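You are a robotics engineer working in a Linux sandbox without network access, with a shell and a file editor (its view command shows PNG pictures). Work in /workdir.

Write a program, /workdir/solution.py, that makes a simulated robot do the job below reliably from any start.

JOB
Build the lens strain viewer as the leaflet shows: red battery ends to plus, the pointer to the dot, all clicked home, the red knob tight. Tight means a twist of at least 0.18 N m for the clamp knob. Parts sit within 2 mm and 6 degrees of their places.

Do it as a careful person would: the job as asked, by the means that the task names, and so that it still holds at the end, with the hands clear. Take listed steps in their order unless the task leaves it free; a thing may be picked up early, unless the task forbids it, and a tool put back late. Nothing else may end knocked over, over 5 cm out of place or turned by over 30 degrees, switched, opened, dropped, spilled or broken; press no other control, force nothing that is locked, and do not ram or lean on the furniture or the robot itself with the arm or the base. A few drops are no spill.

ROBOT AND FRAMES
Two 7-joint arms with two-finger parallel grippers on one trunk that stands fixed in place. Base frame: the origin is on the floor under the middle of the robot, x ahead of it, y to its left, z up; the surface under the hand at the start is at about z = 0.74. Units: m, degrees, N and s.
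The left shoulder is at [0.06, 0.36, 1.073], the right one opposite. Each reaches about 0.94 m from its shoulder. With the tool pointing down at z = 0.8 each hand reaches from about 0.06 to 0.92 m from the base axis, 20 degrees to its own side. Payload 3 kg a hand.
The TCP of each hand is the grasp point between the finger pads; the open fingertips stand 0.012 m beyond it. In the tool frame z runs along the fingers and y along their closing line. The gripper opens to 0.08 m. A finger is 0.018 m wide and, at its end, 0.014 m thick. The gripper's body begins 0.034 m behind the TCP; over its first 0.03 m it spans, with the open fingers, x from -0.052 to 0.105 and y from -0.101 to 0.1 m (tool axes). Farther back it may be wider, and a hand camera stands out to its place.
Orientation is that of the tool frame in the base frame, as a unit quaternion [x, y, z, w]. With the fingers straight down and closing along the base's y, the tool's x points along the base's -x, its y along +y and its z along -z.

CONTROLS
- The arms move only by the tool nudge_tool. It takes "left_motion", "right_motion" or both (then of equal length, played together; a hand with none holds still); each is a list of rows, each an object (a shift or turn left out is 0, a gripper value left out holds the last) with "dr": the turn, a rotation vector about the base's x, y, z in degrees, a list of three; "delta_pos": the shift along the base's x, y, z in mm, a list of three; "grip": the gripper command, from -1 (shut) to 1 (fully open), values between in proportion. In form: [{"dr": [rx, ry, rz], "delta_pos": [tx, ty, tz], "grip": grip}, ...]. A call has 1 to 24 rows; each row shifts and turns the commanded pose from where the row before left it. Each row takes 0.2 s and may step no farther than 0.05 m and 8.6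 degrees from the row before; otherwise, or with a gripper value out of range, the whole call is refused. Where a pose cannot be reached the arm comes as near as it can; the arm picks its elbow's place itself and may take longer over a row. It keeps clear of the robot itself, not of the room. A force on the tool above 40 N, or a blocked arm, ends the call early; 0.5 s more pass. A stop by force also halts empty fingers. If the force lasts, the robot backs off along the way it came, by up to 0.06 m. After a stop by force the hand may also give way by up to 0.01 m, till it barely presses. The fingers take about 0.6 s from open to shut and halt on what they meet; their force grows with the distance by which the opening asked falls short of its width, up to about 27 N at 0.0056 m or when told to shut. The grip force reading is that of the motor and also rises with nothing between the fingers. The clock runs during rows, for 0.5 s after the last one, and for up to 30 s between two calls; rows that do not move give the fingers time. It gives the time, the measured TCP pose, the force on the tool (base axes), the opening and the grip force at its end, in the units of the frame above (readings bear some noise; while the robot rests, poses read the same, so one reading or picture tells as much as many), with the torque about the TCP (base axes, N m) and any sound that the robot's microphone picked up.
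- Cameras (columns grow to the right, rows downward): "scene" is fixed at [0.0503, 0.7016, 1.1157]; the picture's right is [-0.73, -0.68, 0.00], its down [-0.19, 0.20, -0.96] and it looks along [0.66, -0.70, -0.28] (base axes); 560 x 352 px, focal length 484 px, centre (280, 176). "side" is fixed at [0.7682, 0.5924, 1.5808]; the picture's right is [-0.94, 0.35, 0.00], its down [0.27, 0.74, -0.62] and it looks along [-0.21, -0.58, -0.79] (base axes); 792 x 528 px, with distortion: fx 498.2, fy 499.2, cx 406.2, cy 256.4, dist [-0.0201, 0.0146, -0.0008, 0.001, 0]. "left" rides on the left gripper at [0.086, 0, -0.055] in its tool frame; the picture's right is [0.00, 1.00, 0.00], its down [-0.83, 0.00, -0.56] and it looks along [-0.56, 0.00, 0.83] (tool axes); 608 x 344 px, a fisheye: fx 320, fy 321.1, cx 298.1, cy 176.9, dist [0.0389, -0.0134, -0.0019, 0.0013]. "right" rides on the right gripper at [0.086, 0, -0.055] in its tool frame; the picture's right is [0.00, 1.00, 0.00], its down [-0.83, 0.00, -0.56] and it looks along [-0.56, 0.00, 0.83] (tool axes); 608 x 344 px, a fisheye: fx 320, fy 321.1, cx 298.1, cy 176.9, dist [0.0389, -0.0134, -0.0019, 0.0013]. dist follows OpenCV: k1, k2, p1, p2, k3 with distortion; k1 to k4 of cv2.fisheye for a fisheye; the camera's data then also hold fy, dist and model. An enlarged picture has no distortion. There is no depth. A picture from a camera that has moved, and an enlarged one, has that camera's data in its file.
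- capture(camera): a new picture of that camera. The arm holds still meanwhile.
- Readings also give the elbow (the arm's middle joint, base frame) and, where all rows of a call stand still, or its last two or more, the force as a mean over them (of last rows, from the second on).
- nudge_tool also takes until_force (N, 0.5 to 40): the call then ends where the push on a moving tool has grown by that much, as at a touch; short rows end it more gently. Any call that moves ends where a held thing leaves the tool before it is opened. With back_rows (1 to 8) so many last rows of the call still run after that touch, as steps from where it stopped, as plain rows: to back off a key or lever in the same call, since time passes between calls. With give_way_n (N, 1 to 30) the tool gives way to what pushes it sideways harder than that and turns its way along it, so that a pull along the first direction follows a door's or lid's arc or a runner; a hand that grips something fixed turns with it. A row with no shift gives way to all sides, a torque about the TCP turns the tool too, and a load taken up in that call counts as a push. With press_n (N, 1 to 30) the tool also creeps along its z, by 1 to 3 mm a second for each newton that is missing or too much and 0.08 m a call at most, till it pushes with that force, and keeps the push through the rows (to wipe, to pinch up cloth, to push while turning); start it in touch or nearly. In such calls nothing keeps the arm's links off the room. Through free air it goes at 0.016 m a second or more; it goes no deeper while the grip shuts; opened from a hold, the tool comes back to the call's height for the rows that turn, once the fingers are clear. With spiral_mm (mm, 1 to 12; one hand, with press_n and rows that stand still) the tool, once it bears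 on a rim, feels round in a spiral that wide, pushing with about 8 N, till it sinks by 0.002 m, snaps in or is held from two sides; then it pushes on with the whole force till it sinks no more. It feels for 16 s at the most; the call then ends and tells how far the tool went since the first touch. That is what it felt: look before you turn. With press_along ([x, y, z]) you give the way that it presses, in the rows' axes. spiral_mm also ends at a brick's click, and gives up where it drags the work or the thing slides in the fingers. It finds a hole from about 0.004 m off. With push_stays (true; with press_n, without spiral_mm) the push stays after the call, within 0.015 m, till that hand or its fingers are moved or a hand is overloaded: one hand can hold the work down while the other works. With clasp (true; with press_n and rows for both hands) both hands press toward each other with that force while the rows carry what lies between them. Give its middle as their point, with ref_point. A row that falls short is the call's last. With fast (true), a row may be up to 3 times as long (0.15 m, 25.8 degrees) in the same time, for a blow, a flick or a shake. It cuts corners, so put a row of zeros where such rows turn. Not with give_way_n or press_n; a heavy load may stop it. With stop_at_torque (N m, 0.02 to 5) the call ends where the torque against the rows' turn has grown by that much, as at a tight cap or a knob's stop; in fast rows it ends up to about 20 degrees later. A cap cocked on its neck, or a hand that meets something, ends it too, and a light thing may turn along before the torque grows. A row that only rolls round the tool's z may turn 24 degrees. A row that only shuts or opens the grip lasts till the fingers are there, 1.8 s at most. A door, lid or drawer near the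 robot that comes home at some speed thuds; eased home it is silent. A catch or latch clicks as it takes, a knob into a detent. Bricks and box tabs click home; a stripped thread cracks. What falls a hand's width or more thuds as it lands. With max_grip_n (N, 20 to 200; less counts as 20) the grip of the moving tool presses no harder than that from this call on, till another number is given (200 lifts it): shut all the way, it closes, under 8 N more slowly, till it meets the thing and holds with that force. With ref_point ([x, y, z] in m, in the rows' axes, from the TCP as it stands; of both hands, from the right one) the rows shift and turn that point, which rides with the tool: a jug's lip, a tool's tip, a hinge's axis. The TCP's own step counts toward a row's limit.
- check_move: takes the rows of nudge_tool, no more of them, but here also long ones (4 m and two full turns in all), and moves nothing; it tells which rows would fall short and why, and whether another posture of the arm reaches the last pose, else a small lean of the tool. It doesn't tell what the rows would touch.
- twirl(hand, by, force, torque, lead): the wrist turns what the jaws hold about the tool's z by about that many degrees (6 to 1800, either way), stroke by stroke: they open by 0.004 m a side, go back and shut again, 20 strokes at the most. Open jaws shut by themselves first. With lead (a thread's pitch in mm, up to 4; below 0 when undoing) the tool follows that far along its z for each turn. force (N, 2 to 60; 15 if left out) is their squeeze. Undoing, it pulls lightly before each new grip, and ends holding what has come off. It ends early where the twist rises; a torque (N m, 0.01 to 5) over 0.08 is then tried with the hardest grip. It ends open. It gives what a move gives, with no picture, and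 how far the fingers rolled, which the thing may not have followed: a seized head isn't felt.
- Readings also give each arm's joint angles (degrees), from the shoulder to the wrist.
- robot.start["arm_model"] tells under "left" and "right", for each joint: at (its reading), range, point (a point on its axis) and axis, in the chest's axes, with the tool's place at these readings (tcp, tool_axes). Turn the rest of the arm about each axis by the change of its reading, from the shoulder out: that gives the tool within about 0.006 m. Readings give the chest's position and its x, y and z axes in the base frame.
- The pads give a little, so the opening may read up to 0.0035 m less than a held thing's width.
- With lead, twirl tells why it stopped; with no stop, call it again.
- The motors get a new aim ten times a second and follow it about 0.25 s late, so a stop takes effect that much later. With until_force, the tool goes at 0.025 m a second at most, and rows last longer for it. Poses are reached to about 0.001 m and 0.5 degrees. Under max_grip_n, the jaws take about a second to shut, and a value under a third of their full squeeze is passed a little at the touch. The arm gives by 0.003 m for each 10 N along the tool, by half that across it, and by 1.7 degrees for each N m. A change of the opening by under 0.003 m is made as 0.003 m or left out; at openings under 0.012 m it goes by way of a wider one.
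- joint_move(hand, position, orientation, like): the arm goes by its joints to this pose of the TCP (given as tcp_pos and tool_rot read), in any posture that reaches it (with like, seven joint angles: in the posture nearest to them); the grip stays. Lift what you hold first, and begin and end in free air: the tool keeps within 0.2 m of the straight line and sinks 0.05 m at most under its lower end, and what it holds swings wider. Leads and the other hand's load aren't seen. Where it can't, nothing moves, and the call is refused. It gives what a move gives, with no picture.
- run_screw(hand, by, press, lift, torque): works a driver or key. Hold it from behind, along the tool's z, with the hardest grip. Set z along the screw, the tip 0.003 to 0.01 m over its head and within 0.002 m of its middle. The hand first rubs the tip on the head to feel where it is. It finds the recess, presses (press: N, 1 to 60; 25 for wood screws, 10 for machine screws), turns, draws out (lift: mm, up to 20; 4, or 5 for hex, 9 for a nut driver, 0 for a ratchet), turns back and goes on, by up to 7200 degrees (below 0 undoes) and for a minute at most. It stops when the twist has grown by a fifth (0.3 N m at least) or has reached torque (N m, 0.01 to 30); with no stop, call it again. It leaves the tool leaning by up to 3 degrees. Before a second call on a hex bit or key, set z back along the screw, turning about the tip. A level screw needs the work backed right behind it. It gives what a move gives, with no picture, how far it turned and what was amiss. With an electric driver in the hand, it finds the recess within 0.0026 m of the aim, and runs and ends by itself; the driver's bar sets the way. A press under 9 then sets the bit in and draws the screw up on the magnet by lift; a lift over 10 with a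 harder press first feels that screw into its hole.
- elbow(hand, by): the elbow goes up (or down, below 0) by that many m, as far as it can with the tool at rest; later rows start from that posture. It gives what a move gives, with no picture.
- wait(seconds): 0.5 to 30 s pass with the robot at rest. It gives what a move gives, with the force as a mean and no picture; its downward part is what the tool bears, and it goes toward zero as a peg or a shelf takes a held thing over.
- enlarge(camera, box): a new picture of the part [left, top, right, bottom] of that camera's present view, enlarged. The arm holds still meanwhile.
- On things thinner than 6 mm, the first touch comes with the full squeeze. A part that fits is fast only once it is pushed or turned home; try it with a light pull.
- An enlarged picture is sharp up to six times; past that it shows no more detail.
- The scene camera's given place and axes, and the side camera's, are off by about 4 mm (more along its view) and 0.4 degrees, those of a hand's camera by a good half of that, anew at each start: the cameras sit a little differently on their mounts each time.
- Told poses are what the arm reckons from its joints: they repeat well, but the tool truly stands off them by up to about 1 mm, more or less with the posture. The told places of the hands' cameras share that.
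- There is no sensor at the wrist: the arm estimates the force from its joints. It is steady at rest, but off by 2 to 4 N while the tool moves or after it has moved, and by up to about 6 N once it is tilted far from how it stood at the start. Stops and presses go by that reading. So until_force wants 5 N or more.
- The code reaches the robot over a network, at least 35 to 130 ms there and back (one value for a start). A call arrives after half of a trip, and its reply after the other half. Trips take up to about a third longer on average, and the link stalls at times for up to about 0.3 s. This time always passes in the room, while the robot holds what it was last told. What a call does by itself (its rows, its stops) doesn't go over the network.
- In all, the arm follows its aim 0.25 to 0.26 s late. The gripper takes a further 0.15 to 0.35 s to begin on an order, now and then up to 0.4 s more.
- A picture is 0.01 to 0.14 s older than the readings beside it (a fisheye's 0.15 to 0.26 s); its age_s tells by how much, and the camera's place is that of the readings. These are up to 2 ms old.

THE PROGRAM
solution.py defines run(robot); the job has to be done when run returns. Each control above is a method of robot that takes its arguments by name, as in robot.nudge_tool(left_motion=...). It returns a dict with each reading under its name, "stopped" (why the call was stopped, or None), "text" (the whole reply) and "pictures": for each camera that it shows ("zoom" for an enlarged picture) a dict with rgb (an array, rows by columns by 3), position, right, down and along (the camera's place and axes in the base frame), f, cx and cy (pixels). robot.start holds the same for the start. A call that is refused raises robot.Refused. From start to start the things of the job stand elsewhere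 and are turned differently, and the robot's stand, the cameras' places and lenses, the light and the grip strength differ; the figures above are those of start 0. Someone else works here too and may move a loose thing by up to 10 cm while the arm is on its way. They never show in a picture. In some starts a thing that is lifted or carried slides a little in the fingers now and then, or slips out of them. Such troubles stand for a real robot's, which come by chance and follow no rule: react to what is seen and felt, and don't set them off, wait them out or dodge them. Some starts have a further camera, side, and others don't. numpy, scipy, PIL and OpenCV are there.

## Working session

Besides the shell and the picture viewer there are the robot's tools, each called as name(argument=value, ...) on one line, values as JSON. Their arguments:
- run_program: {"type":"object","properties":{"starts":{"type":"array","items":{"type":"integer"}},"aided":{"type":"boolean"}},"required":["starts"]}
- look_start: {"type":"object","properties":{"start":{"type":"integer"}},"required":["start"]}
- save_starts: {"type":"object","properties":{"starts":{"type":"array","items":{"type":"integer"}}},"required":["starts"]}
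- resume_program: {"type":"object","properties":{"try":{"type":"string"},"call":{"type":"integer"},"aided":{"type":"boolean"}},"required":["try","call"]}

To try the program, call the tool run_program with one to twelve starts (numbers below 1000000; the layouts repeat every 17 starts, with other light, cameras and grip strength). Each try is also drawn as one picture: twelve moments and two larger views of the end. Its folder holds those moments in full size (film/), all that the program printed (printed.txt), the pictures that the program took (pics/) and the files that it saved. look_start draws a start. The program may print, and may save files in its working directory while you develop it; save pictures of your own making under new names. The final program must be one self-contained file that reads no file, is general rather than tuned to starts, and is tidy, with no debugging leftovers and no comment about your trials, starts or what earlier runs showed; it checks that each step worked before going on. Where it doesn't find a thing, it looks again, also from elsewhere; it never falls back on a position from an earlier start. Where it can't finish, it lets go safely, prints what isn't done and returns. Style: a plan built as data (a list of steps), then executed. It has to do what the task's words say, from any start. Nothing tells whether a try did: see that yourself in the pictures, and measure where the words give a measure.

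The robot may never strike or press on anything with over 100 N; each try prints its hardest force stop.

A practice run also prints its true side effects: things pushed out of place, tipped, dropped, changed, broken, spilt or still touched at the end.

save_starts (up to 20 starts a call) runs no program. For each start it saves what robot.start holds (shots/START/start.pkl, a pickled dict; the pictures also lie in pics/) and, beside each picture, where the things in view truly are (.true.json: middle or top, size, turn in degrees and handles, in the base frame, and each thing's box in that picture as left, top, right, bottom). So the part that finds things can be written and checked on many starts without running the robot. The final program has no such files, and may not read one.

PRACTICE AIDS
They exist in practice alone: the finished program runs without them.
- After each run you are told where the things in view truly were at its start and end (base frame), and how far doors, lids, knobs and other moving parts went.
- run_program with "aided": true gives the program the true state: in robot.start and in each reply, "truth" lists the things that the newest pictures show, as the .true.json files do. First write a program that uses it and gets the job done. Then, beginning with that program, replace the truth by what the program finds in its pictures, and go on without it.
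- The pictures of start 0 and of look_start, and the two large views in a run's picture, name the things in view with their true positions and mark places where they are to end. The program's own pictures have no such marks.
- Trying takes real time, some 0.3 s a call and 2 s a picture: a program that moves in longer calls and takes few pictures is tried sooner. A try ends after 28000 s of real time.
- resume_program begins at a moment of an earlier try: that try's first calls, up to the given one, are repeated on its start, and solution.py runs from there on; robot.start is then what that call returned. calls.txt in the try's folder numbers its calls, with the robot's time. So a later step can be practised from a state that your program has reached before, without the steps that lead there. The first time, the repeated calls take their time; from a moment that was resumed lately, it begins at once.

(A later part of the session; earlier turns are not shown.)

```bash
cd /workdir && cat src/a_geom.py src/b_models.py src/c_hand.py
```

```text
"""Builds the lens strain viewer with two arms and their hand cameras.

Lengths are in mm and angles in degrees. A pose is a 4 x 4 matrix in the base frame.
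"""
from collections import namedtuple
from dataclasses import dataclass
from itertools import product

import cv2
import numpy as np
from scipy.optimize import least_squares
from scipy.spatial import KDTree
from scipy.spatial.transform import Rotation

X, Y, Z = np.eye(3)


# ---------------------------------------------------------------- poses

def unit(v):
    v = np.asarray(v, float)
    return v / (np.linalg.norm(v, axis=-1, keepdims=True) + 1e-12)


def pose(place=(0, 0, 0), axes=None):
    T = np.eye(4)
    T[:3, 3] = place
    if axes is not None:
        T[:3, :3] = axes
    return T


def shift(x=0.0, y=0.0, z=0.0):
    return pose((x, y, z))


def turn(axis, degrees):
    return pose(axes=Rotation.from_rotvec(unit(axis) * np.radians(degrees)).as_matrix())


def twist(v):
    """The pose for a shift v[:3] and a rotation vector v[3:6] in degrees."""
    return pose(v[:3], Rotation.from_rotvec(v[3:6], degrees=True).as_matrix())


def untwist(T):
    return np.r_[T[:3, 3], Rotation.from_matrix(T[:3, :3]).as_rotvec(degrees=True)]


def inverse(T):
    return pose(-T[:3, :3].T @ T[:3, 3], T[:3, :3].T)


def apply(T, points):
    return np.asarray(points, float) @ T[:3, :3].T + T[:3, 3]


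def frame(place, z, x=X):
    """The pose with the given z axis whose x axis lies nearest to x."""
    z = unit(z)
    x = np.asarray(x, float) - z * (z @ x)
    x = unit(x if np.linalg.norm(x) > 1e-6 else np.cross(z, Y if abs(z[1]) < 0.9 else X))
    return pose(place, np.c_[x, np.cross(z, x), z])


def angle(a, b):
    return np.degrees(np.arccos(np.clip(unit(a) @ unit(b), -1, 1)))


def heading(v):
    return np.degrees(np.arctan2(v[1], v[0]))


def wrap(degrees, period=360):
    return (degrees + period / 2) % period - period / 2


def apart(A, B):
    """The distance and the angle between two poses."""
    d = untwist(inverse(A) @ B)
    return np.linalg.norm(d[:3]), np.linalg.norm(d[3:])


def blend(A, B, share):
    """The pose that share of the way from A to B."""
    axes = twist(untwist(inverse(A) @ B) * share)[:3, :3]
    return pose(A[:3, 3] + share * (B[:3, 3] - A[:3, 3]), A[:3, :3] @ axes)


# ---------------------------------------------------------------- shapes

class Solid:
    """A profile of (radius, z) points swept round an axis, or round a rectangle with the half sides `core`.

    The profile runs from the underside outward and up. `lines` numbers the points whose rings show
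    as edges from any side; other rings count only where they bound the outline.
    """
    RIM = 16.0

    def __init__(self, profile, core=(0, 0), at=None, lines=(), outline=True, colour=None):
        self.profile, self.core = np.array(profile, float), np.array(core, float)
        self.at = np.eye(4) if at is None else at
        self.lines, self.outline, self.colour = lines, outline, colour
        self.back = inverse(self.at)
        self.grid = max(0.2, np.ptp(self.profile, axis=0).max() / 300)
        filled = self.profile.copy()
        filled[filled[:, 0] == 0, 0] = -self.core.min() - self.RIM - 1
        self.low = np.array([-self.core.min() - 1, filled[:, 1].min() - self.RIM])
        self.high = filled.max(0) + self.RIM
        inside = np.zeros(np.ceil((self.high - self.low) / self.grid).astype(int)[::-1] + 1, np.uint8)
        cv2.fillPoly(inside, [np.round((filled - self.low) / self.grid).astype(np.int32)], 1)
        depth = cv2.distanceTransform(inside, cv2.DIST_L2, cv2.DIST_MASK_PRECISE)
        away = cv2.distanceTransform(1 - inside, cv2.DIST_L2, cv2.DIST_MASK_PRECISE)
        self.table = (away - np.maximum(depth - 1, 0)) * self.grid

    def distance(self, points):
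        p = apply(self.back, points)
        u, v = np.abs(p[..., 0]) - self.core[0], np.abs(p[..., 1]) - self.core[1]
        r = np.hypot(np.maximum(u, 0), np.maximum(v, 0)) + np.minimum(np.maximum(u, v), 0)
        r0, z0 = np.minimum(r, self.high[0]), np.clip(p[..., 2], self.low[1], self.high[1])
        near = self.table[((z0 - self.low[1]) / self.grid + 0.5).astype(int),
                          ((r0 - self.low[0]) / self.grid + 0.5).astype(int)]
        return near + np.hypot(r - r0, p[..., 2] - z0)

    def ring(self, r, z, step):
        """Points round the solid at a profile point, with their outward directions."""
        count = 4 * max(1, int(round(np.pi * r / 2 / step)))
        a = (np.arange(count) + 0.5) * 2 * np.pi / count
        out = np.c_[np.cos(a), np.sin(a)]
        base, outs = [np.sign(out) * self.core], [out]
        for k in (0, 1):
            n = int(round(2 * self.core[k] / step))
            along = ((np.arange(n) + 0.5) / max(n, 1) * 2 - 1) * self.core[k]
            for side in (-1, 1):
                base.append(np.outer(along, np.eye(2)[k]) + side * self.core[1 - k] * np.eye(2)[1 - k])
                outs.append(np.tile(side * np.eye(2)[1 - k], (n, 1)))
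        out = np.concatenate(outs)
        return np.c_[np.concatenate(base) + r * out, np.full(len(out), z)], np.c_[out, np.zeros(len(out))]

    def surface(self, step):
        points = [self.profile[-1:]]
        for a, b in zip(self.profile[:-1], self.profile[1:]):
            points.append(np.linspace(a, b, int(np.ceil(np.linalg.norm(b - a) / step)), endpoint=False))
        return apply(self.at, np.concatenate([self.ring(r, z, step)[0] for r, z in np.concatenate(points)]))

    def pieces(self):
        """Point sets whose convex hulls together cover the solid."""
        rising = [(a, b) for a, b in zip(self.profile[:-1], self.profile[1:]) if b[1] - a[1] > 0.5]
        a = (np.arange(20) + 0.5) * np.pi / 10
        out = np.c_[np.cos(a), np.sin(a)]
        rings = [[np.c_[np.sign(out) * self.core + r * out, np.full(20, z)] for r, z in ends] for ends in rising]
        return [apply(self.at, np.concatenate(pair)) for pair in rings]

    def edges(self, eye, step):
        """Points and directions of the edges that would show to an eye if nothing were in the way."""
        eye = apply(self.back, eye)
        run = np.diff(self.profile, axis=0)
        normal = unit(np.c_[run[:, 1], -run[:, 0]])
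        points, ways = [np.zeros((0, 3))], [np.zeros((0, 3))]
        for k, (r, z) in enumerate(self.profile[1:-1], 1):
            convex = run[k - 1, 0] * run[k, 1] > run[k - 1, 1] * run[k, 0]
            if k not in self.lines and not (convex and self.outline):
                continue
            p, out = self.ring(r, z, step)
            front = [((eye - p) * (n[0] * out + n[1] * Z)).sum(1) > 0 for n in normal[k - 1:k + 1]]
            keep = front[0] | front[1] if k in self.lines else front[0] != front[1]
            points.append(p[keep])
            ways.append(np.cross(Z, out[keep]))
        corners = {(a * self.core[0], b * self.core[1]) for a in (-1, 1) for b in (-1, 1)}
        for (r, z), d, n in zip(self.profile, run, normal):
            count = int(np.linalg.norm(d) / step + 0.3)
            if n[0] < 0.2 or count == 0 or not self.outline:
                continue
            for corner in map(np.array, corners):
                e = eye[:2] - corner
                cosine = (r - n[1] * (eye[2] - z) / n[0]) / (np.linalg.norm(e) + 1e-9)
                for side in (-1, 1) if abs(cosine) < 1 else ():
                    a = np.arctan2(e[1], e[0]) + side * np.arccos(cosine)
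                    out = np.array([np.cos(a), np.sin(a)])
                    if (out * corner >= 0).all():
                        way = np.r_[d[0] * out, d[1]]
                        points.append(np.r_[corner + r * out, z] + np.outer((np.arange(count) + 0.5) / count, way))
                        ways.append(np.tile(unit(way), (count, 1)))
        return apply(self.at, np.concatenate(points)), np.concatenate(ways) @ self.at[:3, :3].T


def block(half_x, half_y, low, high, at=None, round_by=0.2, **more):
    return Solid([(0, low), (round_by, low), (round_by, high), (0, high)],
                 (half_x - round_by, half_y - round_by), at, **more)


class Shape:
    """Solids, less the hollows `cuts`, with the closed outlines `marks` drawn on them."""

    def __init__(self, solids, cuts=(), marks=(), step=1.5):
        self.solids, self.cuts, self.step = solids, cuts, step
        self.points = np.concatenate([s.surface(2 * step) for s in solids])
        self.middle = (self.points.min(0) + self.points.max(0)) / 2
        self.reach = np.linalg.norm(self.points - self.middle, axis=1).max()
        self.pieces = [(s.colour, piece) for s in solids for piece in s.pieces()]
        points, ways = [np.zeros((0, 3))], [np.zeros((0, 3))]
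        for corners in marks:
            for a, b in zip(corners, np.roll(corners, -1, 0)):
                count = max(1, int(np.linalg.norm(b - a) / min(step, 1.5)))
                points.append(a + np.outer((np.arange(count) + 0.5) / count, b - a))
                ways.append(np.tile(unit(b - a), (count, 1)))
        self.marks = np.concatenate(points), np.concatenate(ways)

    def distance(self, points):
        d = np.min([s.distance(points) for s in self.solids], 0)
        for cut in self.cuts:
            d = np.maximum(d, -cut.distance(points))
        return d

    def edges(self, eye):
        found = [s.edges(eye, self.step) for s in self.solids] + [self.marks]
        return np.concatenate([f[0] for f in found]), np.concatenate([f[1] for f in found])


def clearance(points, bodies, limit=50.0):
    """How far each point is from the nearest of the (shape, pose) bodies, up to the limit."""
    d = np.full(points.shape[:-1], float(limit))
    for shape, T in bodies:
        near = ((points - apply(T, shape.middle)) ** 2).sum(-1) < (shape.reach + limit) ** 2
        if near.any():
            d[near] = np.minimum(d[near], shape.distance(apply(inverse(T), points[near])))
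    return d


def in_sight(points, eye, bodies, margin=-0.25):
    """Which points no body hides from the eye."""
    steps = np.r_[0.6, 1.2, 2, 3, 4.5, np.arange(6, 36, 2.0), np.arange(36, 180, 5.0)]
    steps = steps[steps < np.linalg.norm(eye - points, axis=1).min(initial=999) - 40]
    rays = points[:, None] + steps[:, None] * unit(eye - points)[:, None]
    return clearance(rays, bodies, 5).min(1, initial=5) > margin


def mark(corners, x, y, z):
    return np.c_[np.array(corners, float), np.zeros(len(corners))] + (x, y, z)


def bar(half_x, half_y):
    return [(-half_x, -half_y), (half_x, -half_y), (half_x, half_y), (-half_x, half_y)]


def cross(arm, half):
    quarter = np.array([(arm, -half), (arm, half), (half, half)])
    return np.concatenate([quarter @ turn(Z, a)[:2, :2].T for a in (0, 90, 180, 270)])


def disc(radius):
    a = np.linspace(0, 2 * np.pi, 16, endpoint=False)
    return radius * np.c_[np.cos(a), np.sin(a)]



# ---------------------------------------------------------------- what stands on the table

TABLE_HEIGHT = 740.0


def housing_shape():
    """The housing, with its origin in the middle of the top face."""
    body = Solid([(0, -38), (7, -38), (8.4, -34.7), (8.4, -1.3), (7.1, 0), (0, 0)], (60.6, 81.6), colour="white")
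    socket = Solid([(0, 0), (19.1, 0), (19.1, 6.7), (18.1, 7.7), (0, 7.7)], at=shift(31), lines=(1,), colour="dark")
    shaft = block(2.25, 3, 0, 8.8, shift(33, -66), outline=False)
    clips = [block(10.3, half, -23, top, shift(-37, y), outline=False, colour="dark")
             for y, half, top in ((0, 3, -5), (-47.5, 3, -9), (-9.5, 3, -9), (9.5, 3, -9), (47.5, 3, -9))]
    marks = [mark(disc(2), 14, -66, 0), mark(bar(6.15, 6.15), 31, 68, -1.3), mark(bar(24.9, 54.2), -37, 0, -1.3)]
    for x, z in ((-3, 0), (-19.5, -22.9), (-54.5, -22.9)):
        marks += [mark(cross(4.5, 0.8), x, y, z) for y in (-45.15, 12.2)]
        marks += [mark(bar(0.8, 3.5), x, y, z) for y in (45.15, -12.2)]
    cuts = [block(25.2, 54.5, -23, 20, shift(-37)), block(6.4, 6.4, -20, 20, shift(31, 68))]
    return Shape([body, socket, shaft, *clips], cuts, marks, step=2.5)


def board_shape(fixtures):
    """A parts board, with its origin in the middle of the top face."""
    return Shape([block(125, 125, -12, 0)] + [block(dx, dy, 0, top, shift(x, y)) for x, y, dx, dy, top in fixtures], step=4)


HOUSING = housing_shape()
CRADLES = [(-92.2 + x, y, dx, 2.9, top) for y in (-13.8, 24.1, 61.2, 99.1)
           for x, dx, top in ((-9.2, 1.8, 12.6), (0, 9, 4.4), (9.2, 1.8, 12.6))]
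LEFT_BOARD = board_shape([(70, -80, 16, 16, 18), (76, 4.5, 26.5, 4, 7), (76, 89.2, 16, 4, 7), *CRADLES])
RIGHT_BOARD = board_shape([(-85, 85, 10, 14, 8), (74.7, 82.5, 2.4, 2.4, 8)])
LEAFLET = Shape([block(3, 214, -3, 300, shift(2) @ turn(Y, 27), colour="print"),
                 block(60, 205, 0, 130, shift(134), colour="print")], step=8)


# ---------------------------------------------------------------- the parts, with z up as they sit when built in

def lathe(colour, *profile, **more):
    return Solid(profile, colour=colour, **more)


BATTERY = Shape([lathe("blue", (0, -25), (6.5, -25), (7, -24.5), (7, 10.5), (0, 10.5), lines=(3,)),
                 lathe("red", (0, 10.5), (7, 10.5), (7, 23.3), (6.5, 23.8), (0, 23.8)),
                 lathe(None, (0, 23.8), (2.3, 23.8), (2.3, 25), (0, 25), outline=False)], step=1)
COVER = Shape([block(59, 28, 3.3, 6.3, round_by=3, colour="dark"),
               Solid([(0, 0), (0.3, 0), (1.8, 1.5), (1.8, 3.3), (0, 3.3)], (52.7, 23.1), colour="dark"),
               block(17.3, 4.1, 6.3, 17.3, round_by=1.5, colour="dark")], step=2)
DIMMER = Shape([lathe("dark", (0, 0), (11.2, 0), (12, 0.8), (12, 15), (11, 16), (0, 16))], step=1)
LAMP = Shape([lathe("green", (0, 0), (12.5, 0), (13, 0.5), (13, 11.9), (11.7, 13.2), (0, 13.2)),
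              lathe("yellow", (0, 13.2), (7, 13.2), (6.2, 14.5), (0, 14.5), lines=(1,))], step=1)
PINS = Shape([lathe(None, (0, -7.8), (0.6, -7.8), (1.4, -6.3), (1.4, 0), (0, 0), at=shift(y=y)) for y in (-6, 6)], step=0.6)
CUP = Shape([lathe("white", (0, 24), (19.7, 24), (19.7, 1.2), (20.9, 0), (23, 0), (23, 26.6), (21.6, 28), (0, 28))], step=1.3)
TEAL = Shape([lathe("teal", (0, 7.5), (18, 7.5), (19, 9), (23.6, 9), (23.6, 1), (24.6, 0), (27.5, 0), (27.5, 12.5),
                    (18.8, 12.5), (18.8, 10.8), (0, 10.8), lines=(2, 9))], step=1.5)
COLUMN = Shape([block(6, 6, 0, 15.7, colour="white"), block(8, 8, 15.7, 90.6, colour="white"),
                block(12, 12, 90.6, 96.2, colour="white"), block(5, 5, 96.2, 119, colour="white"),
                lathe(None, (0, 119), (2.85, 119), (2.85, 134), (1.9, 135), (0, 135))], step=1.5)
ARM = Shape([lathe("dark", (21.5, 5), (21.5, 0), (27.8, 0), (27.8, 10.2), (21.5, 10.2), (21.5, 5), at=shift(68)),
             block(13.5, 12.6, 0, 23.6, round_by=4.7, colour="dark"),
             block(18, 12.5, 0, 10.2, shift(26), colour="dark")],
            [block(5.3, 5.3, -5, 30)], [mark(bar(5.3, 5.3), 0, 0, 23.6)], step=2)
CLAMP = Shape([lathe("red", (3.3, 5), (3.3, 0), (8.8, 0), (8.8, 5.1), (14, 5.1), (14, 15.2), (3.3, 15.2), (3.3, 5),
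                     lines=(1, 6))], step=1)
YELLOW = Shape([lathe("yellow", (0, 2.8), (17.9, 2.8), (17.9, 0), (19.5, 0), (21.1, 1.6), (21.1, 8), (26, 8), (26, 19),
                      (19, 19), (17.9, 17.9), (17.9, 6), (0, 6))], step=1.5)
EYEPIECE = Shape([lathe("dark", (0, 11), (13.9, 11), (13.9, 0), (16.3, 0), (17.4, 1.1), (17.4, 7), (21, 7), (21, 18.6),
                        (24, 28), (21, 28), (17, 18.8), (14, 18.8), (14, 16), (0, 16), lines=(1, 12))], step=1.3)


# ---------------------------------------------------------------- the hand, in its tool frame

LENS = frame((86, 0, -55), (-0.5624, 0, 0.8269), Y)
FINGER = Shape([block(9, 7.25, -6, 12, shift(y=7.25), round_by=1),
                block(10, 4, -11, 11, shift(0, 16, -14) @ turn(X, 30)),
                block(11, 7.5, -35, -22, shift(y=18.5))])
PALM = Shape([block(20, 104, -158, -34, round_by=5),
              block(13, 18, -82, -43, shift(-40)),
              block(13, 15, -25, 1, LENS @ turn(Z, 90)),
              block(32, 6, -6, 6, shift(52, 0, -82) @ turn(Y, -22)),
              Solid([(0, -290), (46, -290), (46, -105), (0, -105)])], step=4)


def fingers(tool, gap):
    return [(FINGER, tool @ turn(Z, a) @ shift(y=gap / 2)) for a in (0, 180)]


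def finger_points(gap):
    one = FINGER.points + gap / 2 * Y
    return np.r_[one, one * (1, -1, 1)]


def upright(place, yaw=0.0, pitch=0.0):
    """A tool pose with the fingers down; a pitch above 0 raises the camera's side."""
    return shift(*place) @ turn(Z, yaw) @ turn(Y, 180 + pitch)


def looking_at(point, distance, yaw, pitch):
    """The tool pose that puts a point on the camera's axis."""
    return upright(point - apply(upright((0, 0, 0), yaw, pitch) @ LENS, (0, 0, distance)), yaw, pitch)
```

```bash
cd /workdir && cat src/d_vision.py src/e_kinds.py
```

```text
# ---------------------------------------------------------------- pictures

class View:
    """An enlarged picture, which has no distortion, with the pose of its camera."""

    def __init__(self, picture):
        u, _, vt = np.linalg.svd(np.c_[picture["right"], picture["down"], picture["along"]])
        self.T = pose(np.array(picture["position"]) * 1000, u @ vt)
        self.rgb = np.asarray(picture["rgb"])
        self.f, self.centre = picture["f"], np.array([picture["cx"], picture["cy"]]) - 0.5
        self.blurred, self.maps = {}, None
        self.tool, self.hand, self.cast = None, [], None

    @property
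    def eye(self):
        return self.T[:3, 3]

    def project(self, points):
        p = (np.asarray(points, float) - self.eye) @ self.T[:3, :3]
        return self.centre + self.f * p[..., :2] / np.maximum(p[..., 2:], 1.0)

    def rays(self, pixels):
        p = (np.asarray(pixels, float) - self.centre) / self.f
        return unit(np.concatenate([p, np.ones_like(p[..., :1])], -1) @ self.T[:3, :3].T)

    def on_level(self, pixels, z):
        ray = self.rays(pixels)
        return self.eye + ray * (z - self.eye[2]) / np.minimum(ray[..., 2:], -0.05)

    def scale(self, points):
        """Pixels per mm at these points."""
        return self.f / np.maximum((np.asarray(points, float) - self.eye) @ self.T[:3, 2], 1.0)

    def holds(self, pixels, margin=3):
        return ((pixels > margin) & (pixels < np.array(self.rgb.shape[1::-1]) - 1 - margin)).all(-1)

    def sample(self, pixels, blur=1.0):
        """Log colours at a two-dimensional array of pixels."""
        level = max(0, int(round(2 * np.log2(blur / 0.7))))
        if level not in self.blurred:
            smooth = cv2.GaussianBlur(self.rgb.astype(np.float32), (0, 0), 0.7 * 2 ** (level / 2))
            self.blurred[level] = np.log(smooth + 25)
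        pixels = pixels.astype(np.float32)
        return cv2.remap(self.blurred[level], pixels[..., 0], pixels[..., 1], cv2.INTER_LINEAR,
                         borderMode=cv2.BORDER_REPLICATE)

    def colours(self):
        if self.maps is None:
            self.maps = colour_maps(self.rgb, self.cast)
            hidden = cv2.dilate(self.cover(self.hand), np.ones((21, 21), np.uint8))
            self.maps["seen"] = 1 - hidden.astype(np.float32)
        return self.maps

    def cover(self, bodies, colours=None):
        """The pixels on which the bodies, or their pieces of these colours, fall."""
        mask = np.zeros(self.rgb.shape[:2], np.uint8)
        for shape, T in bodies:
            for colour, piece in shape.pieces:
                points = apply(T, piece)
                points = points[(points - self.eye) @ self.T[:3, 2] > 10]
                if len(points) and (colours is None or colour in colours):
                    cv2.fillConvexPoly(mask, cv2.convexHull(self.project(points).round().astype(np.int32)), 1)
        return mask

    def read(self, picture, points):
        """A map's values where a two-dimensional array of points falls; 0 outside the picture."""
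        pixels = self.project(points).astype(np.float32)
        return cv2.remap(picture, pixels[..., 0], pixels[..., 1], cv2.INTER_LINEAR)


def ramp(value, none, full):
    return np.clip((value - none) / (full - none), 0, 1)


def tints(rgb):
    """Red over green, blue over green and brightness, as logarithms."""
    r, g, b = cv2.split(np.log(cv2.GaussianBlur(rgb.astype(np.float32), (0, 0), 1) + 4))
    return r - g, b - g, (r + g + b) / 3


def table_tint(rgb):
    """How a camera renders the green table, from a picture that shows much of it."""
    tint = np.stack(tints(rgb)[:2], -1).reshape(-1, 2)
    tint = tint[(tint[:, 0] < 0.07) & (tint[:, 1] < 0.02) & (tint.sum(1) < -0.08)]
    for reach in (0.15, 0.06, 0.03):
        tint = tint[np.linalg.norm(tint - np.median(tint, 0), axis=1) < reach]
    return np.median(tint, 0)


def colour_maps(rgb, cast):
    """For each colour of the job, how well each pixel agrees with it, from 0 to 1."""
    red, blue, light = tints(rgb)
    red, blue = red - cast[0], blue - cast[1]
    glare = ramp(light, 5.35, 5.45)
    table = ramp(np.hypot(red - 0.01, blue + 0.01), 0.11, 0.06) * (1 - glare)
    wood = ramp(red - blue, 0.26, 0.36) * ramp(np.abs(red + 0.7 * blue - 0.13), 0.2, 0.12) * ramp(blue, -0.65, -0.5)
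    sums = [cv2.GaussianBlur(cv2.resize(m, None, fx=0.125, fy=0.125, interpolation=cv2.INTER_AREA), (0, 0), 9)
            for m in (table * light + wood * (light - 0.25), table + wood)]
    ground = (sums[0] + 0.05 * (sums[0].sum() + 5) / (sums[1].sum() + 1)) / (sums[1] + 0.05)
    light = light - cv2.resize(ground, light.shape[::-1])
    grey = ramp(red, -0.12, -0.04) * ramp(blue, 0.36, 0.26) * ramp(red + blue, 0, 0.08)
    grey = (1 - table) * ramp(red - blue, 0.36, 0.26) * np.maximum(grey, glare)
    black = ramp(light + 0.3 * table, -0.35, -0.65) * ramp(np.hypot(red - 0.2, blue + 0.05), 0.42, 0.32)
    pale = np.maximum(ramp(light - 2.5 * (blue - red + 0.1), -0.15, 0.1), glare)
    return {"table": table * (1 - black), "wood": wood * ramp(light, -0.5, -0.2), "grey": grey,
            "white": grey * pale, "dark": np.maximum(black, grey * (1 - pale)),
            "blue": ramp(blue, 0.25, 0.4) * ramp(blue - red, 0.2, 0.4),
            "red": ramp(red, 0.5, 0.7) * ramp(red + blue, 0.1, 0.35),
            "yellow": ramp(red + blue, -0.12, -0.25) * ramp(red, -0.02, 0.08) * ramp(blue, -0.25, -0.35),
            "green": ramp(red + blue, -0.15, -0.3) * ramp(red, 0.08, -0.02) * ramp(blue - 0.15 * red, -0.1, -0.18),
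            "teal": ramp(red, -0.1, -0.25) * ramp(blue - 0.15 * red, -0.18, -0.1) * ramp(blue + 0.2 * red, 0.3, 0.2)}


def visible_edges(view, shape, T, others=()):
    """The points and directions, in the shape's frame, of the edges that the view should show."""
    points, ways = shape.edges(apply(inverse(T), view.eye))
    world = apply(T, points)
    keep = view.holds(view.project(world))
    keep[keep] = in_sight(world[keep], view.eye, [(shape, T), *others])
    if view.hand:
        keep[keep] = in_sight(world[keep], view.eye, view.hand, 0.5)
    return points[keep], ways[keep]


def match_edges(view, T, points, ways, width):
    """Seeks each edge point within `width` mm across its edge.

    Gives the pixels found, the unit directions across the edges and a weight for each, 0 where none shows.
    """
    if len(points) == 0:
        return np.zeros((0, 2)), np.zeros((0, 2)), np.zeros(0)
    world = apply(T, points)
    pixels, scale = view.project(world), view.scale(world)
    along = unit(view.project(apply(T, points + 0.1 * ways)) - pixels)
    across = along[:, ::-1] * (1, -1)
    pitch = max(0.5, width * np.median(scale) / 10)
    count = int(np.ceil(max(width * np.median(scale), 1.5) / pitch)) + 2
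    offsets = np.arange(-count, count + 1) * pitch
    line = pixels[:, None] + offsets[:, None] * across[:, None]
    spread = np.maximum(0.3 * scale, 1)[:, None, None] * along[:, None]
    colours = sum(view.sample(line + k * spread, 0.7 * pitch) for k in (-1, 0, 1)) / 3
    slope = np.linalg.norm(colours[:, 2:] - colours[:, :-2], axis=2) / (2 * pitch) * max(1.5, pitch)
    before, middle, after = slope[:, :-2], slope[:, 1:-1], slope[:, 2:]
    peaks = np.where((middle >= before) & (middle > after), middle, 0)
    best = (np.sqrt(peaks) * np.exp(-0.5 * (offsets[2:-2] / offsets[-3]) ** 2)).argmax(1)
    a, b, c, strength = (m[np.arange(len(best)), best] for m in (before, middle, after, peaks))
    offset = offsets[2:-2][best] + pitch * np.clip(0.5 * (a - c) / np.minimum(a - 2 * b + c, -1e-6), -0.5, 0.5)
    return pixels + offset[:, None] * across, across, np.clip((strength - 0.02) / 0.06, 0, 1)


Match = namedtuple("Match", "T share surplus")  # the share of the expected edges found; their length less the missing


def fit(shape, start, views, widths=(3, 1.5, 0.8, 0.4), leeway=(20, 20, 20, 30, 30, 30), axes=None, others=(),
        riding=None):
    """Moves a shape from `start` onto its edges in the views.

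    `leeway` tells how far the pose may be off, along and about `axes` (else the base's). With `riding`,
    one pose for each view, the shape's pose is meant relative to these.
    """
    axes = np.eye(3) if axes is None else axes[:3, :3]
    riding = riding or [np.eye(4)] * len(views)
    stiffness = 1 / np.array(leeway, float) ** 2
    state, share = np.zeros(6), 0.0

    def placed(v):
        return pose(start[:3, 3] + axes @ v[:3], twist(np.r_[0, 0, 0, axes @ v[3:]])[:3, :3] @ start[:3, :3])

    grain = np.median([1 / view.scale(apply(base @ start, shape.middle)) for view, base in zip(views, riding)])
    for width in np.maximum(widths, 2.5 * grain):
        T = placed(state)
        edges = [visible_edges(view, shape, base @ T, others) for view, base in zip(views, riding)]
        if sum(len(points) for points, _ in edges) < 12:
            return Match(T, 0.0, 0.0)
        for _ in range(2):
            T = placed(state)
            found = [match_edges(view, base @ T, *e, width) for view, base, e in zip(views, riding, edges)]
            weight = np.concatenate([f[2] for f in found])

            def misses(v):
                parts = []
                for view, base, (points, _), (pixels, across, _) in zip(views, riding, edges, found):
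                    world = apply(base @ placed(v), points)
                    parts.append(((view.project(world) - pixels) * across).sum(1) / view.scale(world))
                return np.concatenate(parts)

            miss = misses(state)
            slopes = np.stack([(misses(state + 0.01 * e) - miss) / 0.01 for e in np.eye(6)], 1)
            step = np.zeros(6)
            for spread in (0.6, 0.4, 0.25, 0.25):
                w = weight / (1 + ((miss + slopes @ step) / (spread * width)) ** 2) ** 2 / max(width, 0.7) ** 2
                step = -np.linalg.solve(slopes.T @ (slopes * w[:, None]) + np.diag(stiffness),
                                        slopes.T @ (w * miss) + stiffness * state)
            state = state + step
            share = np.mean(np.minimum(2 * weight, 1) * (np.abs(miss + slopes @ step) < max(0.45, 0.35 * width)))
    return Match(placed(state), share, (2 * share - 1) * len(miss) * shape.step)



# ---------------------------------------------------------------- what is known of each part beforehand

def facings(count):
    """Poses whose z axes cover the sphere, the upright ones first, each with a level y axis."""
    k = np.arange(count) + 0.5
    tilts, yaws = np.degrees(np.arccos(1 - 2 * k / count)), 137.508 * k
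    return [np.eye(4), turn(Y, 180)] + [turn(Z, yaw) @ turn(Y, tilt) for yaw, tilt in zip(yaws, tilts)]


def spun(period, leans, step=8):
    """Poses of a flat or long thing, at any heading."""
    return [turn(Z, yaw) @ lean for lean in leans for yaw in np.arange(0, period, step)]


# The fingers close across a part's z axis, or `endwise` along it, on a point that lies `depth` beyond the TCP.
# A grasp with a price under 20 may build the part in; the others serve only to move it.
Grasp = namedtuple("Grasp", "point width depth price endwise", defaults=[False])


def grasps(width, depth, prices):
    """Grasps on the axis, at the heights for which prices are given."""
    return [Grasp((0, 0, height), width, depth, price) for height, price in prices.items()]


@dataclass
class Kind:
    name: str
    shape: Shape
    poses: list            # how it may lie, for the search in the pictures
    grasps: list
    spin: float = 15       # the turn about z from one closing line to the next
    period: float = 0      # the turn about z after which it fits its seat again; 0 for any
    rests: tuple = (0, 90)  # the tilts of z at which it can be set down, best first
    hollows: tuple = ()    # (x, z, radius) of openings, through which anything may show

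    @property
    def round(self):
        return self.spin < 90

    @property
    def colours(self):
        return {solid.colour for solid in self.shape.solids} - {None}


ANY_WAY = facings(150)
FLAT = [np.eye(4), turn(X, 20), turn(X, -20), turn(Y, 12), turn(Y, -12), turn(X, 180)]
KINDS = {kind.name: kind for kind in (
    Kind("battery", BATTERY, spun(180, [turn(Y, tilt) for tilt in (90, 72, 108, 55, 125)]) + [np.eye(4)],
         grasps(14, 7.5, {0: 0, 4: 8, -4: 8, 10: 20, -10: 20, 17: 28, -17: 28})
         + [Grasp((0, y, 0), 50, 7.5, 35 + abs(y), True) for y in (0, -3, 3, -6, 6)], rests=(90,)),
    Kind("cover", COVER, spun(180, FLAT, 6),
         [Grasp((x, 0, 13.5), 8, 6, abs(x)) for x in (0, -12, 12)], 180, 180, (0,)),
    Kind("dimmer knob", DIMMER, ANY_WAY, grasps(24, 6, {9: 0, 12: 8, 6: 20}), period=360),
    Kind("lamp", LAMP, ANY_WAY, grasps(26, 6, {8: 0, 10.5: 8, 4.5: 20}), period=180),
    Kind("diffuser cup", CUP, ANY_WAY, grasps(46, 6, {16: 0, 21: 8, 9: 20})),
    Kind("teal ring", TEAL, ANY_WAY, grasps(55, 6, {8: 0, 10.5: 8, 4: 20}), hollows=((0, 13, 20), (0, 0, 21))),
    Kind("column", COLUMN, spun(90, [np.eye(4)]) + spun(360, [turn(Y, 88)], 5),
         grasps(10, 6, {107: 0}) + grasps(16, 6, {70: 15}), 90, 90, (90,)),
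    Kind("filter arm", ARM, spun(360, FLAT[:3] + FLAT[5:]), grasps(25.2, 6, {17: 0}), 180, 360, (0,),
         ((68, 0, 22), (68, 10, 22))),
    Kind("clamp knob", CLAMP, ANY_WAY, grasps(28, 6, {10: 0, 12.5: 8, 7.5: 20})),
    Kind("yellow ring", YELLOW, ANY_WAY, grasps(52, 6, {15.5: 0, 17: 8, 11: 20}), hollows=((0, 19, 18), (0, 0, 18))),
    Kind("eyepiece", EYEPIECE, ANY_WAY, grasps(48, 3, {27.5: 0}) + grasps(44, 6, {14: 20}),
         hollows=((0, 19, 15), (0, 0, 14))))}


def kind_of(name):
    return KINDS[name.rstrip(" 12")]
```

```bash
cd /workdir && cat src/f_find.py
```

```text
# ---------------------------------------------------------------- finding things in pictures

def grid(xs, ys, zs):
    return np.stack(np.meshgrid(xs, ys, zs, indexing="ij"), -1).reshape(-1, 3)


def outline(half_x, half_y, z, count=6):
    """Points on a level rectangle."""
    points = grid(np.linspace(-half_x, half_x, count), np.linspace(-half_y, half_y, count), [z])
    return points[(np.abs(points[:, :2]) > (half_x - 1, half_y - 1)).any(1)]


def sweep(views, probes, around, spans, turned):
    """Seeks the level pose near `around` at which the probes, (colour, sign, points), agree best with the views."""
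    def agreement(places, yaw):
        total = 0
        for colour, sign, points in probes:
            points = places[:, None] + apply(turn(Z, yaw), points)
            hits = sum(view.read((2 * view.colours()[colour] - 1) * view.colours()["seen"], points) for view in views)
            seen = sum(view.read(view.colours()["seen"], points) for view in views)
            total = total + sign * (hits / (seen + 0.2)).mean(1)
        return total / len(probes)

    place, yaw = around[:3, 3], heading(around[:3, 0])
    for spans, turned, step, turn_step in ((spans, turned, 10, 6), ((9, 9), 6, 2, 1.5)):
        places = place + grid(*(np.arange(-span, span + 1, step) for span in spans), [0])
        yaws = yaw + np.arange(-turned, turned + 0.1, turn_step)
        scores = np.array([agreement(places, each) for each in yaws])
        k, j = np.unravel_index(scores.argmax(), scores.shape)
        place, yaw = places[j], yaws[k]
    return shift(*place) @ turn(Z, yaw), scores.max()


def likeness(view, kind, bodies, site=None):
    """A map that is 1 on the part's colours, -1 on the ground, and 0 where known bodies leave the matter open."""
    maps = view.colours()
    own = np.max([maps[colour] for colour in kind.colours], 0)
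    ground = np.max([maps[colour] for colour in {"table", "wood", "white"} - kind.colours], 0)
    blind = view.cover(bodies, kind.colours | {"print"})
    if site is not None:
        around = site + np.r_[outline(kind.shape.reach / 2, kind.shape.reach / 2, 0, 3), np.zeros((1, 3))]
        standing = [body for body in bodies if body[0] not in (LEFT_BOARD, RIGHT_BOARD)]
        blind |= view.cover([body for body in standing if not in_sight(around, view.eye, [body], -2).all()])
    seen = maps["seen"] * (1 - cv2.dilate(blind, np.ones((5, 5), np.uint8)))
    return (own - ground) * seen, seen


def sites(views, kind, bodies, area, height, count=4):
    """The places at a height over a polygon of the table where most of the part's colour lies."""
    low, step = area.min(0) - 20, 3
    xs, ys = (np.arange(a, b, step) for a, b in zip(low, area.max(0) + 20))
    ground = grid(xs, ys, [TABLE_HEIGHT + height]).reshape(len(xs), len(ys), 3)
    own, seen = 0, 0
    for view in views:
        like, open_to_view = likeness(view, kind, bodies)
        own, seen = own + view.read(np.maximum(like, 0), ground), seen + view.read(open_to_view, ground)
    inside = cv2.fillConvexPoly(np.zeros(own.shape, np.uint8), ((area - low) / step)[:, ::-1].astype(np.int32), 1)
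    own = (own / (seen + 0.5)) ** 2 * cv2.dilate(inside, np.ones((7, 7), np.uint8))
    spread = kind.shape.reach / 2 / step
    density = cv2.GaussianBlur(own, (0, 0), spread) - 0.7 * cv2.GaussianBlur(own, (0, 0), 2 * spread)
    peaks = (density == cv2.dilate(density, np.ones((7, 7), np.uint8))) & (density > 0.01)
    return ground[peaks][np.argsort(-density[peaks])[:count]]


class Window:
    """A view's likeness map round a site, redrawn on a plane that faces the camera, to try outlines on."""

    def __init__(self, view, kind, bodies, site, leeway):
        self.kind, self.eye, self.plane = kind, view.eye, frame(site, site - view.eye)
        self.pitch = kind.shape.reach / 22
        self.half, self.slack = 30, int(np.ceil(1.5 * leeway / self.pitch))
        ticks = np.arange(-self.half - self.slack, self.half + self.slack + 1) * self.pitch
        points = apply(self.plane, grid(ticks, ticks, [0])).reshape(len(ticks), len(ticks), 3).swapaxes(0, 1)
        like, seen = likeness(view, kind, bodies, site)
        blur = max(0.4 * self.pitch * view.scale(site), 0.5)
        self.like = view.read(cv2.GaussianBlur(like, (0, 0), blur), points)
        self.weight = view.read(seen, points)[self.slack:-self.slack, self.slack:-self.slack].mean()

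    def draw(self, canvas, points, value):
        p, eye = apply(inverse(self.plane), points), apply(inverse(self.plane), self.eye)
        pixels = p[:, :2] * eye[2] / (eye[2] - p[:, 2:]) / self.pitch + self.half
        cv2.fillConvexPoly(canvas, cv2.convexHull((pixels * 8).astype(np.int32)), value, cv2.LINE_8, 3)

    def scores(self, T, shifts):
        """How well the part's outline at the pose fits, for each shift of that pose."""
        body = np.zeros((2 * self.half + 1,) * 2, np.float32)
        for colour, piece in self.kind.shape.pieces:
            if colour:
                self.draw(body, apply(T, piece), 1)
        body = cv2.blur(body, (2, 2), anchor=(0, 0)) * cv2.blur(body, (2, 2))
        template = 2 * body - cv2.dilate(body, np.ones((7, 7), np.uint8))
        for x, z, radius in self.kind.hollows:
            middle = apply(T, (x, 0, z))
            if ((self.eye - middle) @ T[:3, 2] > 0) == (z > 0):
                self.draw(template, apply(T, mark(disc(radius), x, 0, z)), 0)
        match = cv2.matchTemplate(self.like, template, cv2.TM_CCORR) / np.abs(template).sum()
        at = (shifts @ self.plane[:3, :2] / self.pitch + self.slack).astype(np.float32)
        return cv2.remap(match, at[None, :, 0], at[None, :, 1], cv2.INTER_LINEAR)[0]


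def outlines_at(site, views, kind, bodies, leeway=14):
    """The poses near a site at which the part's outline fits the views, best first, with their scores."""
    windows = [Window(view, kind, bodies, site, leeway) for view in views if view.holds(view.project(site))]
    windows = sorted((w for w in windows if w.weight > 0.3), key=lambda w: -w.weight)[:4]
    if not windows:
        return []
    weight = max(sum(w.weight for w in windows), 1.2)

    def best(axes, shifts):
        T = shift(*site) @ axes @ shift(*-kind.shape.middle)
        lowest = min(apply(T, piece)[:, 2].min() for _, piece in kind.shape.pieces) + shifts[:, 2]
        scores = sum(w.scores(T, shifts) for w in windows) / weight - 0.03 * np.maximum(TABLE_HEIGHT - 1 - lowest, 0)
        return scores.max(), axes, shifts[scores.argmax()]

    ticks = np.arange(-leeway, leeway + 1, 2.0)
    everywhere = grid(ticks, ticks, ticks)
    found = sorted((best(axes, everywhere) for axes in kind.poses), key=lambda f: -f[0])
    chosen = []
    for score, axes, by in found:
        alike = [angle(axes[:3, 2], other[:3, 2]) if kind.round else apart(axes, other)[1] for _, other, _ in chosen]
        if min(alike, default=180) > 30 and score > found[0][0] - 0.12 and len(chosen) < 4:
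            chosen.append((score, axes, by))
    near, refined = grid(*[np.arange(-3, 3.1, 0.75)] * 3), []
    for _, axes, by in chosen:
        turns = grid((-6, 0, 6), (-6, 0, 6), [0] if kind.round else (-3, 0, 3))
        score, axes, by = max((best(axes @ twist(np.r_[0, 0, 0, v]), by + near) for v in turns), key=lambda f: f[0])
        refined.append((shift(*site + by) @ axes @ shift(*-kind.shape.middle), score))
    return sorted(refined, key=lambda f: -f[1])


def stripe(views, T, z, bodies):
    """The heading and the contrast of the brightest radial stripe on a face of the dimmer knob; None if not in sight."""
    headings = np.arange(0, 360, 2.0)
    spokes = np.stack([apply(turn(Z, a), grid(np.arange(3, 9.5), [0], [z])) for a in headings])
    middle, out = apply(T, (0, 0, z)), T[:3, 2] * (1 if z else -1)
    views = [view for view in views if angle(view.eye - middle, out) < 75 and view.holds(view.project(middle), 20)
             and in_sight(middle[None] + out, view.eye, bodies + view.hand)[0]]
    if not views:
        return None
    light = np.mean([view.sample(view.project(apply(T, spokes))).mean(2) for view in views], 0)
    light = np.quantile(light - np.median(light, 0), 0.3, axis=1)
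    weights = np.maximum(light - 0.5 * light.max(), 0) * (np.abs(wrap(headings - headings[light.argmax()])) < 30)
    return np.degrees(np.angle(weights @ np.exp(1j * np.radians(headings)))), light.max()


def keyed(views, kind, T, bodies):
    """The pose turned about its z so that the pointer or the pins lie as the views show; None if they don't show."""
    if kind.shape is DIMMER:
        found = stripe(views, T, 16, bodies)
        return T @ turn(Z, found[0]) if found and found[1] > 0.1 else None
    if kind.shape is LAMP:
        best = max((fit(PINS, T @ turn(Z, a), views, (1.2, 0.6, 0.4), (0.3, 0.3, 0.3, 0.5, 0.5, 10), T, [(LAMP, T), *bodies])
                    for a in range(0, 180, 15)), key=lambda match: match.surplus)
        return T @ turn(Z, heading((inverse(T) @ best.T)[:3, 0])) if best.surplus > 10 else None
    return T


def paintwork(views, kind, T, bodies):
    """From -1 to 1, how well the colours on the part agree with the end of it that the pose has on top."""
    if kind.shape is DIMMER:
        faces = [(sign, stripe(views, T, z, bodies)) for sign, z in ((1, 16), (-1, 0))]
        return np.clip(sum(sign * (2 * ramp(face[1], 0.08, 0.2) - 1) for sign, face in faces if face), -1, 1)
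    votes = [0.0]
    for solid in kind.shape.solids[:2] if len(kind.colours) > 1 else ():
        other, = kind.colours - {solid.colour}
        points = apply(T, solid.surface(2))
        for view in views:
            shown = points[in_sight(points, view.eye, [(kind.shape, T), *bodies, *view.hand], -0.1)]
            if len(shown) > 8:
                votes.append(view.read(view.colours()[solid.colour] - 3 * view.colours()[other], shown[None]).mean())
    return np.clip(np.mean(votes), -1, 1)


def settle(views, kind, starts, bodies, widths=(4, 2.5, 1.5, 0.8, 0.5)):
    """Fits the part from each start and keeps the best fit; a round part is then tried end over end, too."""
    def fitted(T):
        return fit(kind.shape, T, views, widths, (6, 6, 6, 12, 12, 12), others=bodies)

    matches = sorted(map(fitted, starts), key=lambda m: -m.surplus)[:2]
    if kind.round:
        over = shift(*kind.shape.middle) @ turn(Y, 180) @ shift(*-kind.shape.middle)
        matches += [fitted(match.T @ over) for match in matches]
    most = max(abs(match.surplus) for match in matches) + 1e-6
    return max(matches, key=lambda m: m.surplus / most + 0.4 * paintwork(views, kind, m.T, bodies))


def seek(views, kind, bodies, places):
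    """The best fit of the part at any of the places, or None."""
    middle, rated = kind.shape.middle, []
    for site in places:
        outlines = outlines_at(site, views, kind, bodies)
        if not outlines or outlines[0][1] < 0.25:
            continue
        there = shift(*apply(outlines[0][0], middle))
        tilts = [turn(Z, yaw) @ turn(Y, tilt) for tilt in (24, 50, 90) for yaw in range(0, 360, 60)]
        usual = [there @ turn(Y, kind.rests[0]) @ shift(*-middle)] * kind.round
        match = settle(views, kind, [T for T, _ in outlines] + usual, bodies)
        if kind.round and match.share < 0.75 and outlines[0][1] > 0.5:
            match = settle(views, kind, [match.T] + [there @ tilt @ shift(*-middle) for tilt in tilts], bodies)
        rated.append((outlines[0][1] + match.share, match))
        if rated[-1][0] > 1.45:
            break
    score, match = max(rated, key=lambda r: r[0], default=(0, None))
    return match if score > 0.95 and match.share > 0.45 else None


HOUSING_PROBES = [("white", 1, outline(61, 80, 0)), ("white", -1, outline(86, 107, -38))]
BOARD_PROBES = [("wood", 1, outline(116, 116, 0, 8)), ("wood", -1, outline(137, 137, -12, 8))]
LEAFLET_PROBES = [("grey", 1, apply(turn(Y, 27), grid([0], np.linspace(-200, 200, 11), (8, 40)))),
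                  ("table", 1, grid([-12], np.linspace(-200, 200, 11), [0])),
                  ("grey", 1, apply(turn(Y, 27), grid([0], (-203, 203), (8, 25, 45)))),
                  ("table", 1, grid((-5, 5), (-222, 222), [0]))]


def find_housing(views, riders):
    """The housing's pose, or None. The riders are the bodies built onto it, in its frame."""
    T, score = sweep(views, HOUSING_PROBES, shift(600, 0, TABLE_HEIGHT + 38), (260, 260), 90)
    matches = [fit(HOUSING, start, views, (8, 5, 3, 1.5), (9, 9, 4, 1, 1, 5), others=[(s, start @ at) for s, at in riders])
               for start in (T, T @ turn(Z, 180))]
    best = max(matches, key=lambda match: match.share)
    level = shift(*best.T[:2, 3], TABLE_HEIGHT + 38) @ turn(Z, heading(best.T[:3, 0]))
    return level if score > 0.3 and best.share > 0.6 else None


def find_board(views, shape, around):
    T, score = sweep(views, BOARD_PROBES, around, (130, 130), 42)
    return fit(shape, T, views, (3, 1.5, 0.8), (9, 9, 0.1, 0.01, 0.01, 5)).T if score > 0.4 else None


def find_leaflet(views, around):
    T, score = sweep(views, LEAFLET_PROBES, around, (120, 220), 36)
    return T if score > 0.3 else None


def table_outline(views):
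    """The convex outline of as much of the green table as the views show."""
    corners = []
    for view in views:
        green = cv2.erode(np.uint8(view.colours()["table"] * view.colours()["seen"] > 0.7), np.ones((9, 9), np.uint8))
        patches, _ = cv2.findContours(green, cv2.RETR_EXTERNAL, cv2.CHAIN_APPROX_SIMPLE)
        corners += [view.on_level(p[:, 0], TABLE_HEIGHT)[:, :2] for p in patches if cv2.contourArea(p) > 8000]
    return cv2.convexHull(np.concatenate(corners).astype(np.float32))[:, 0]
```

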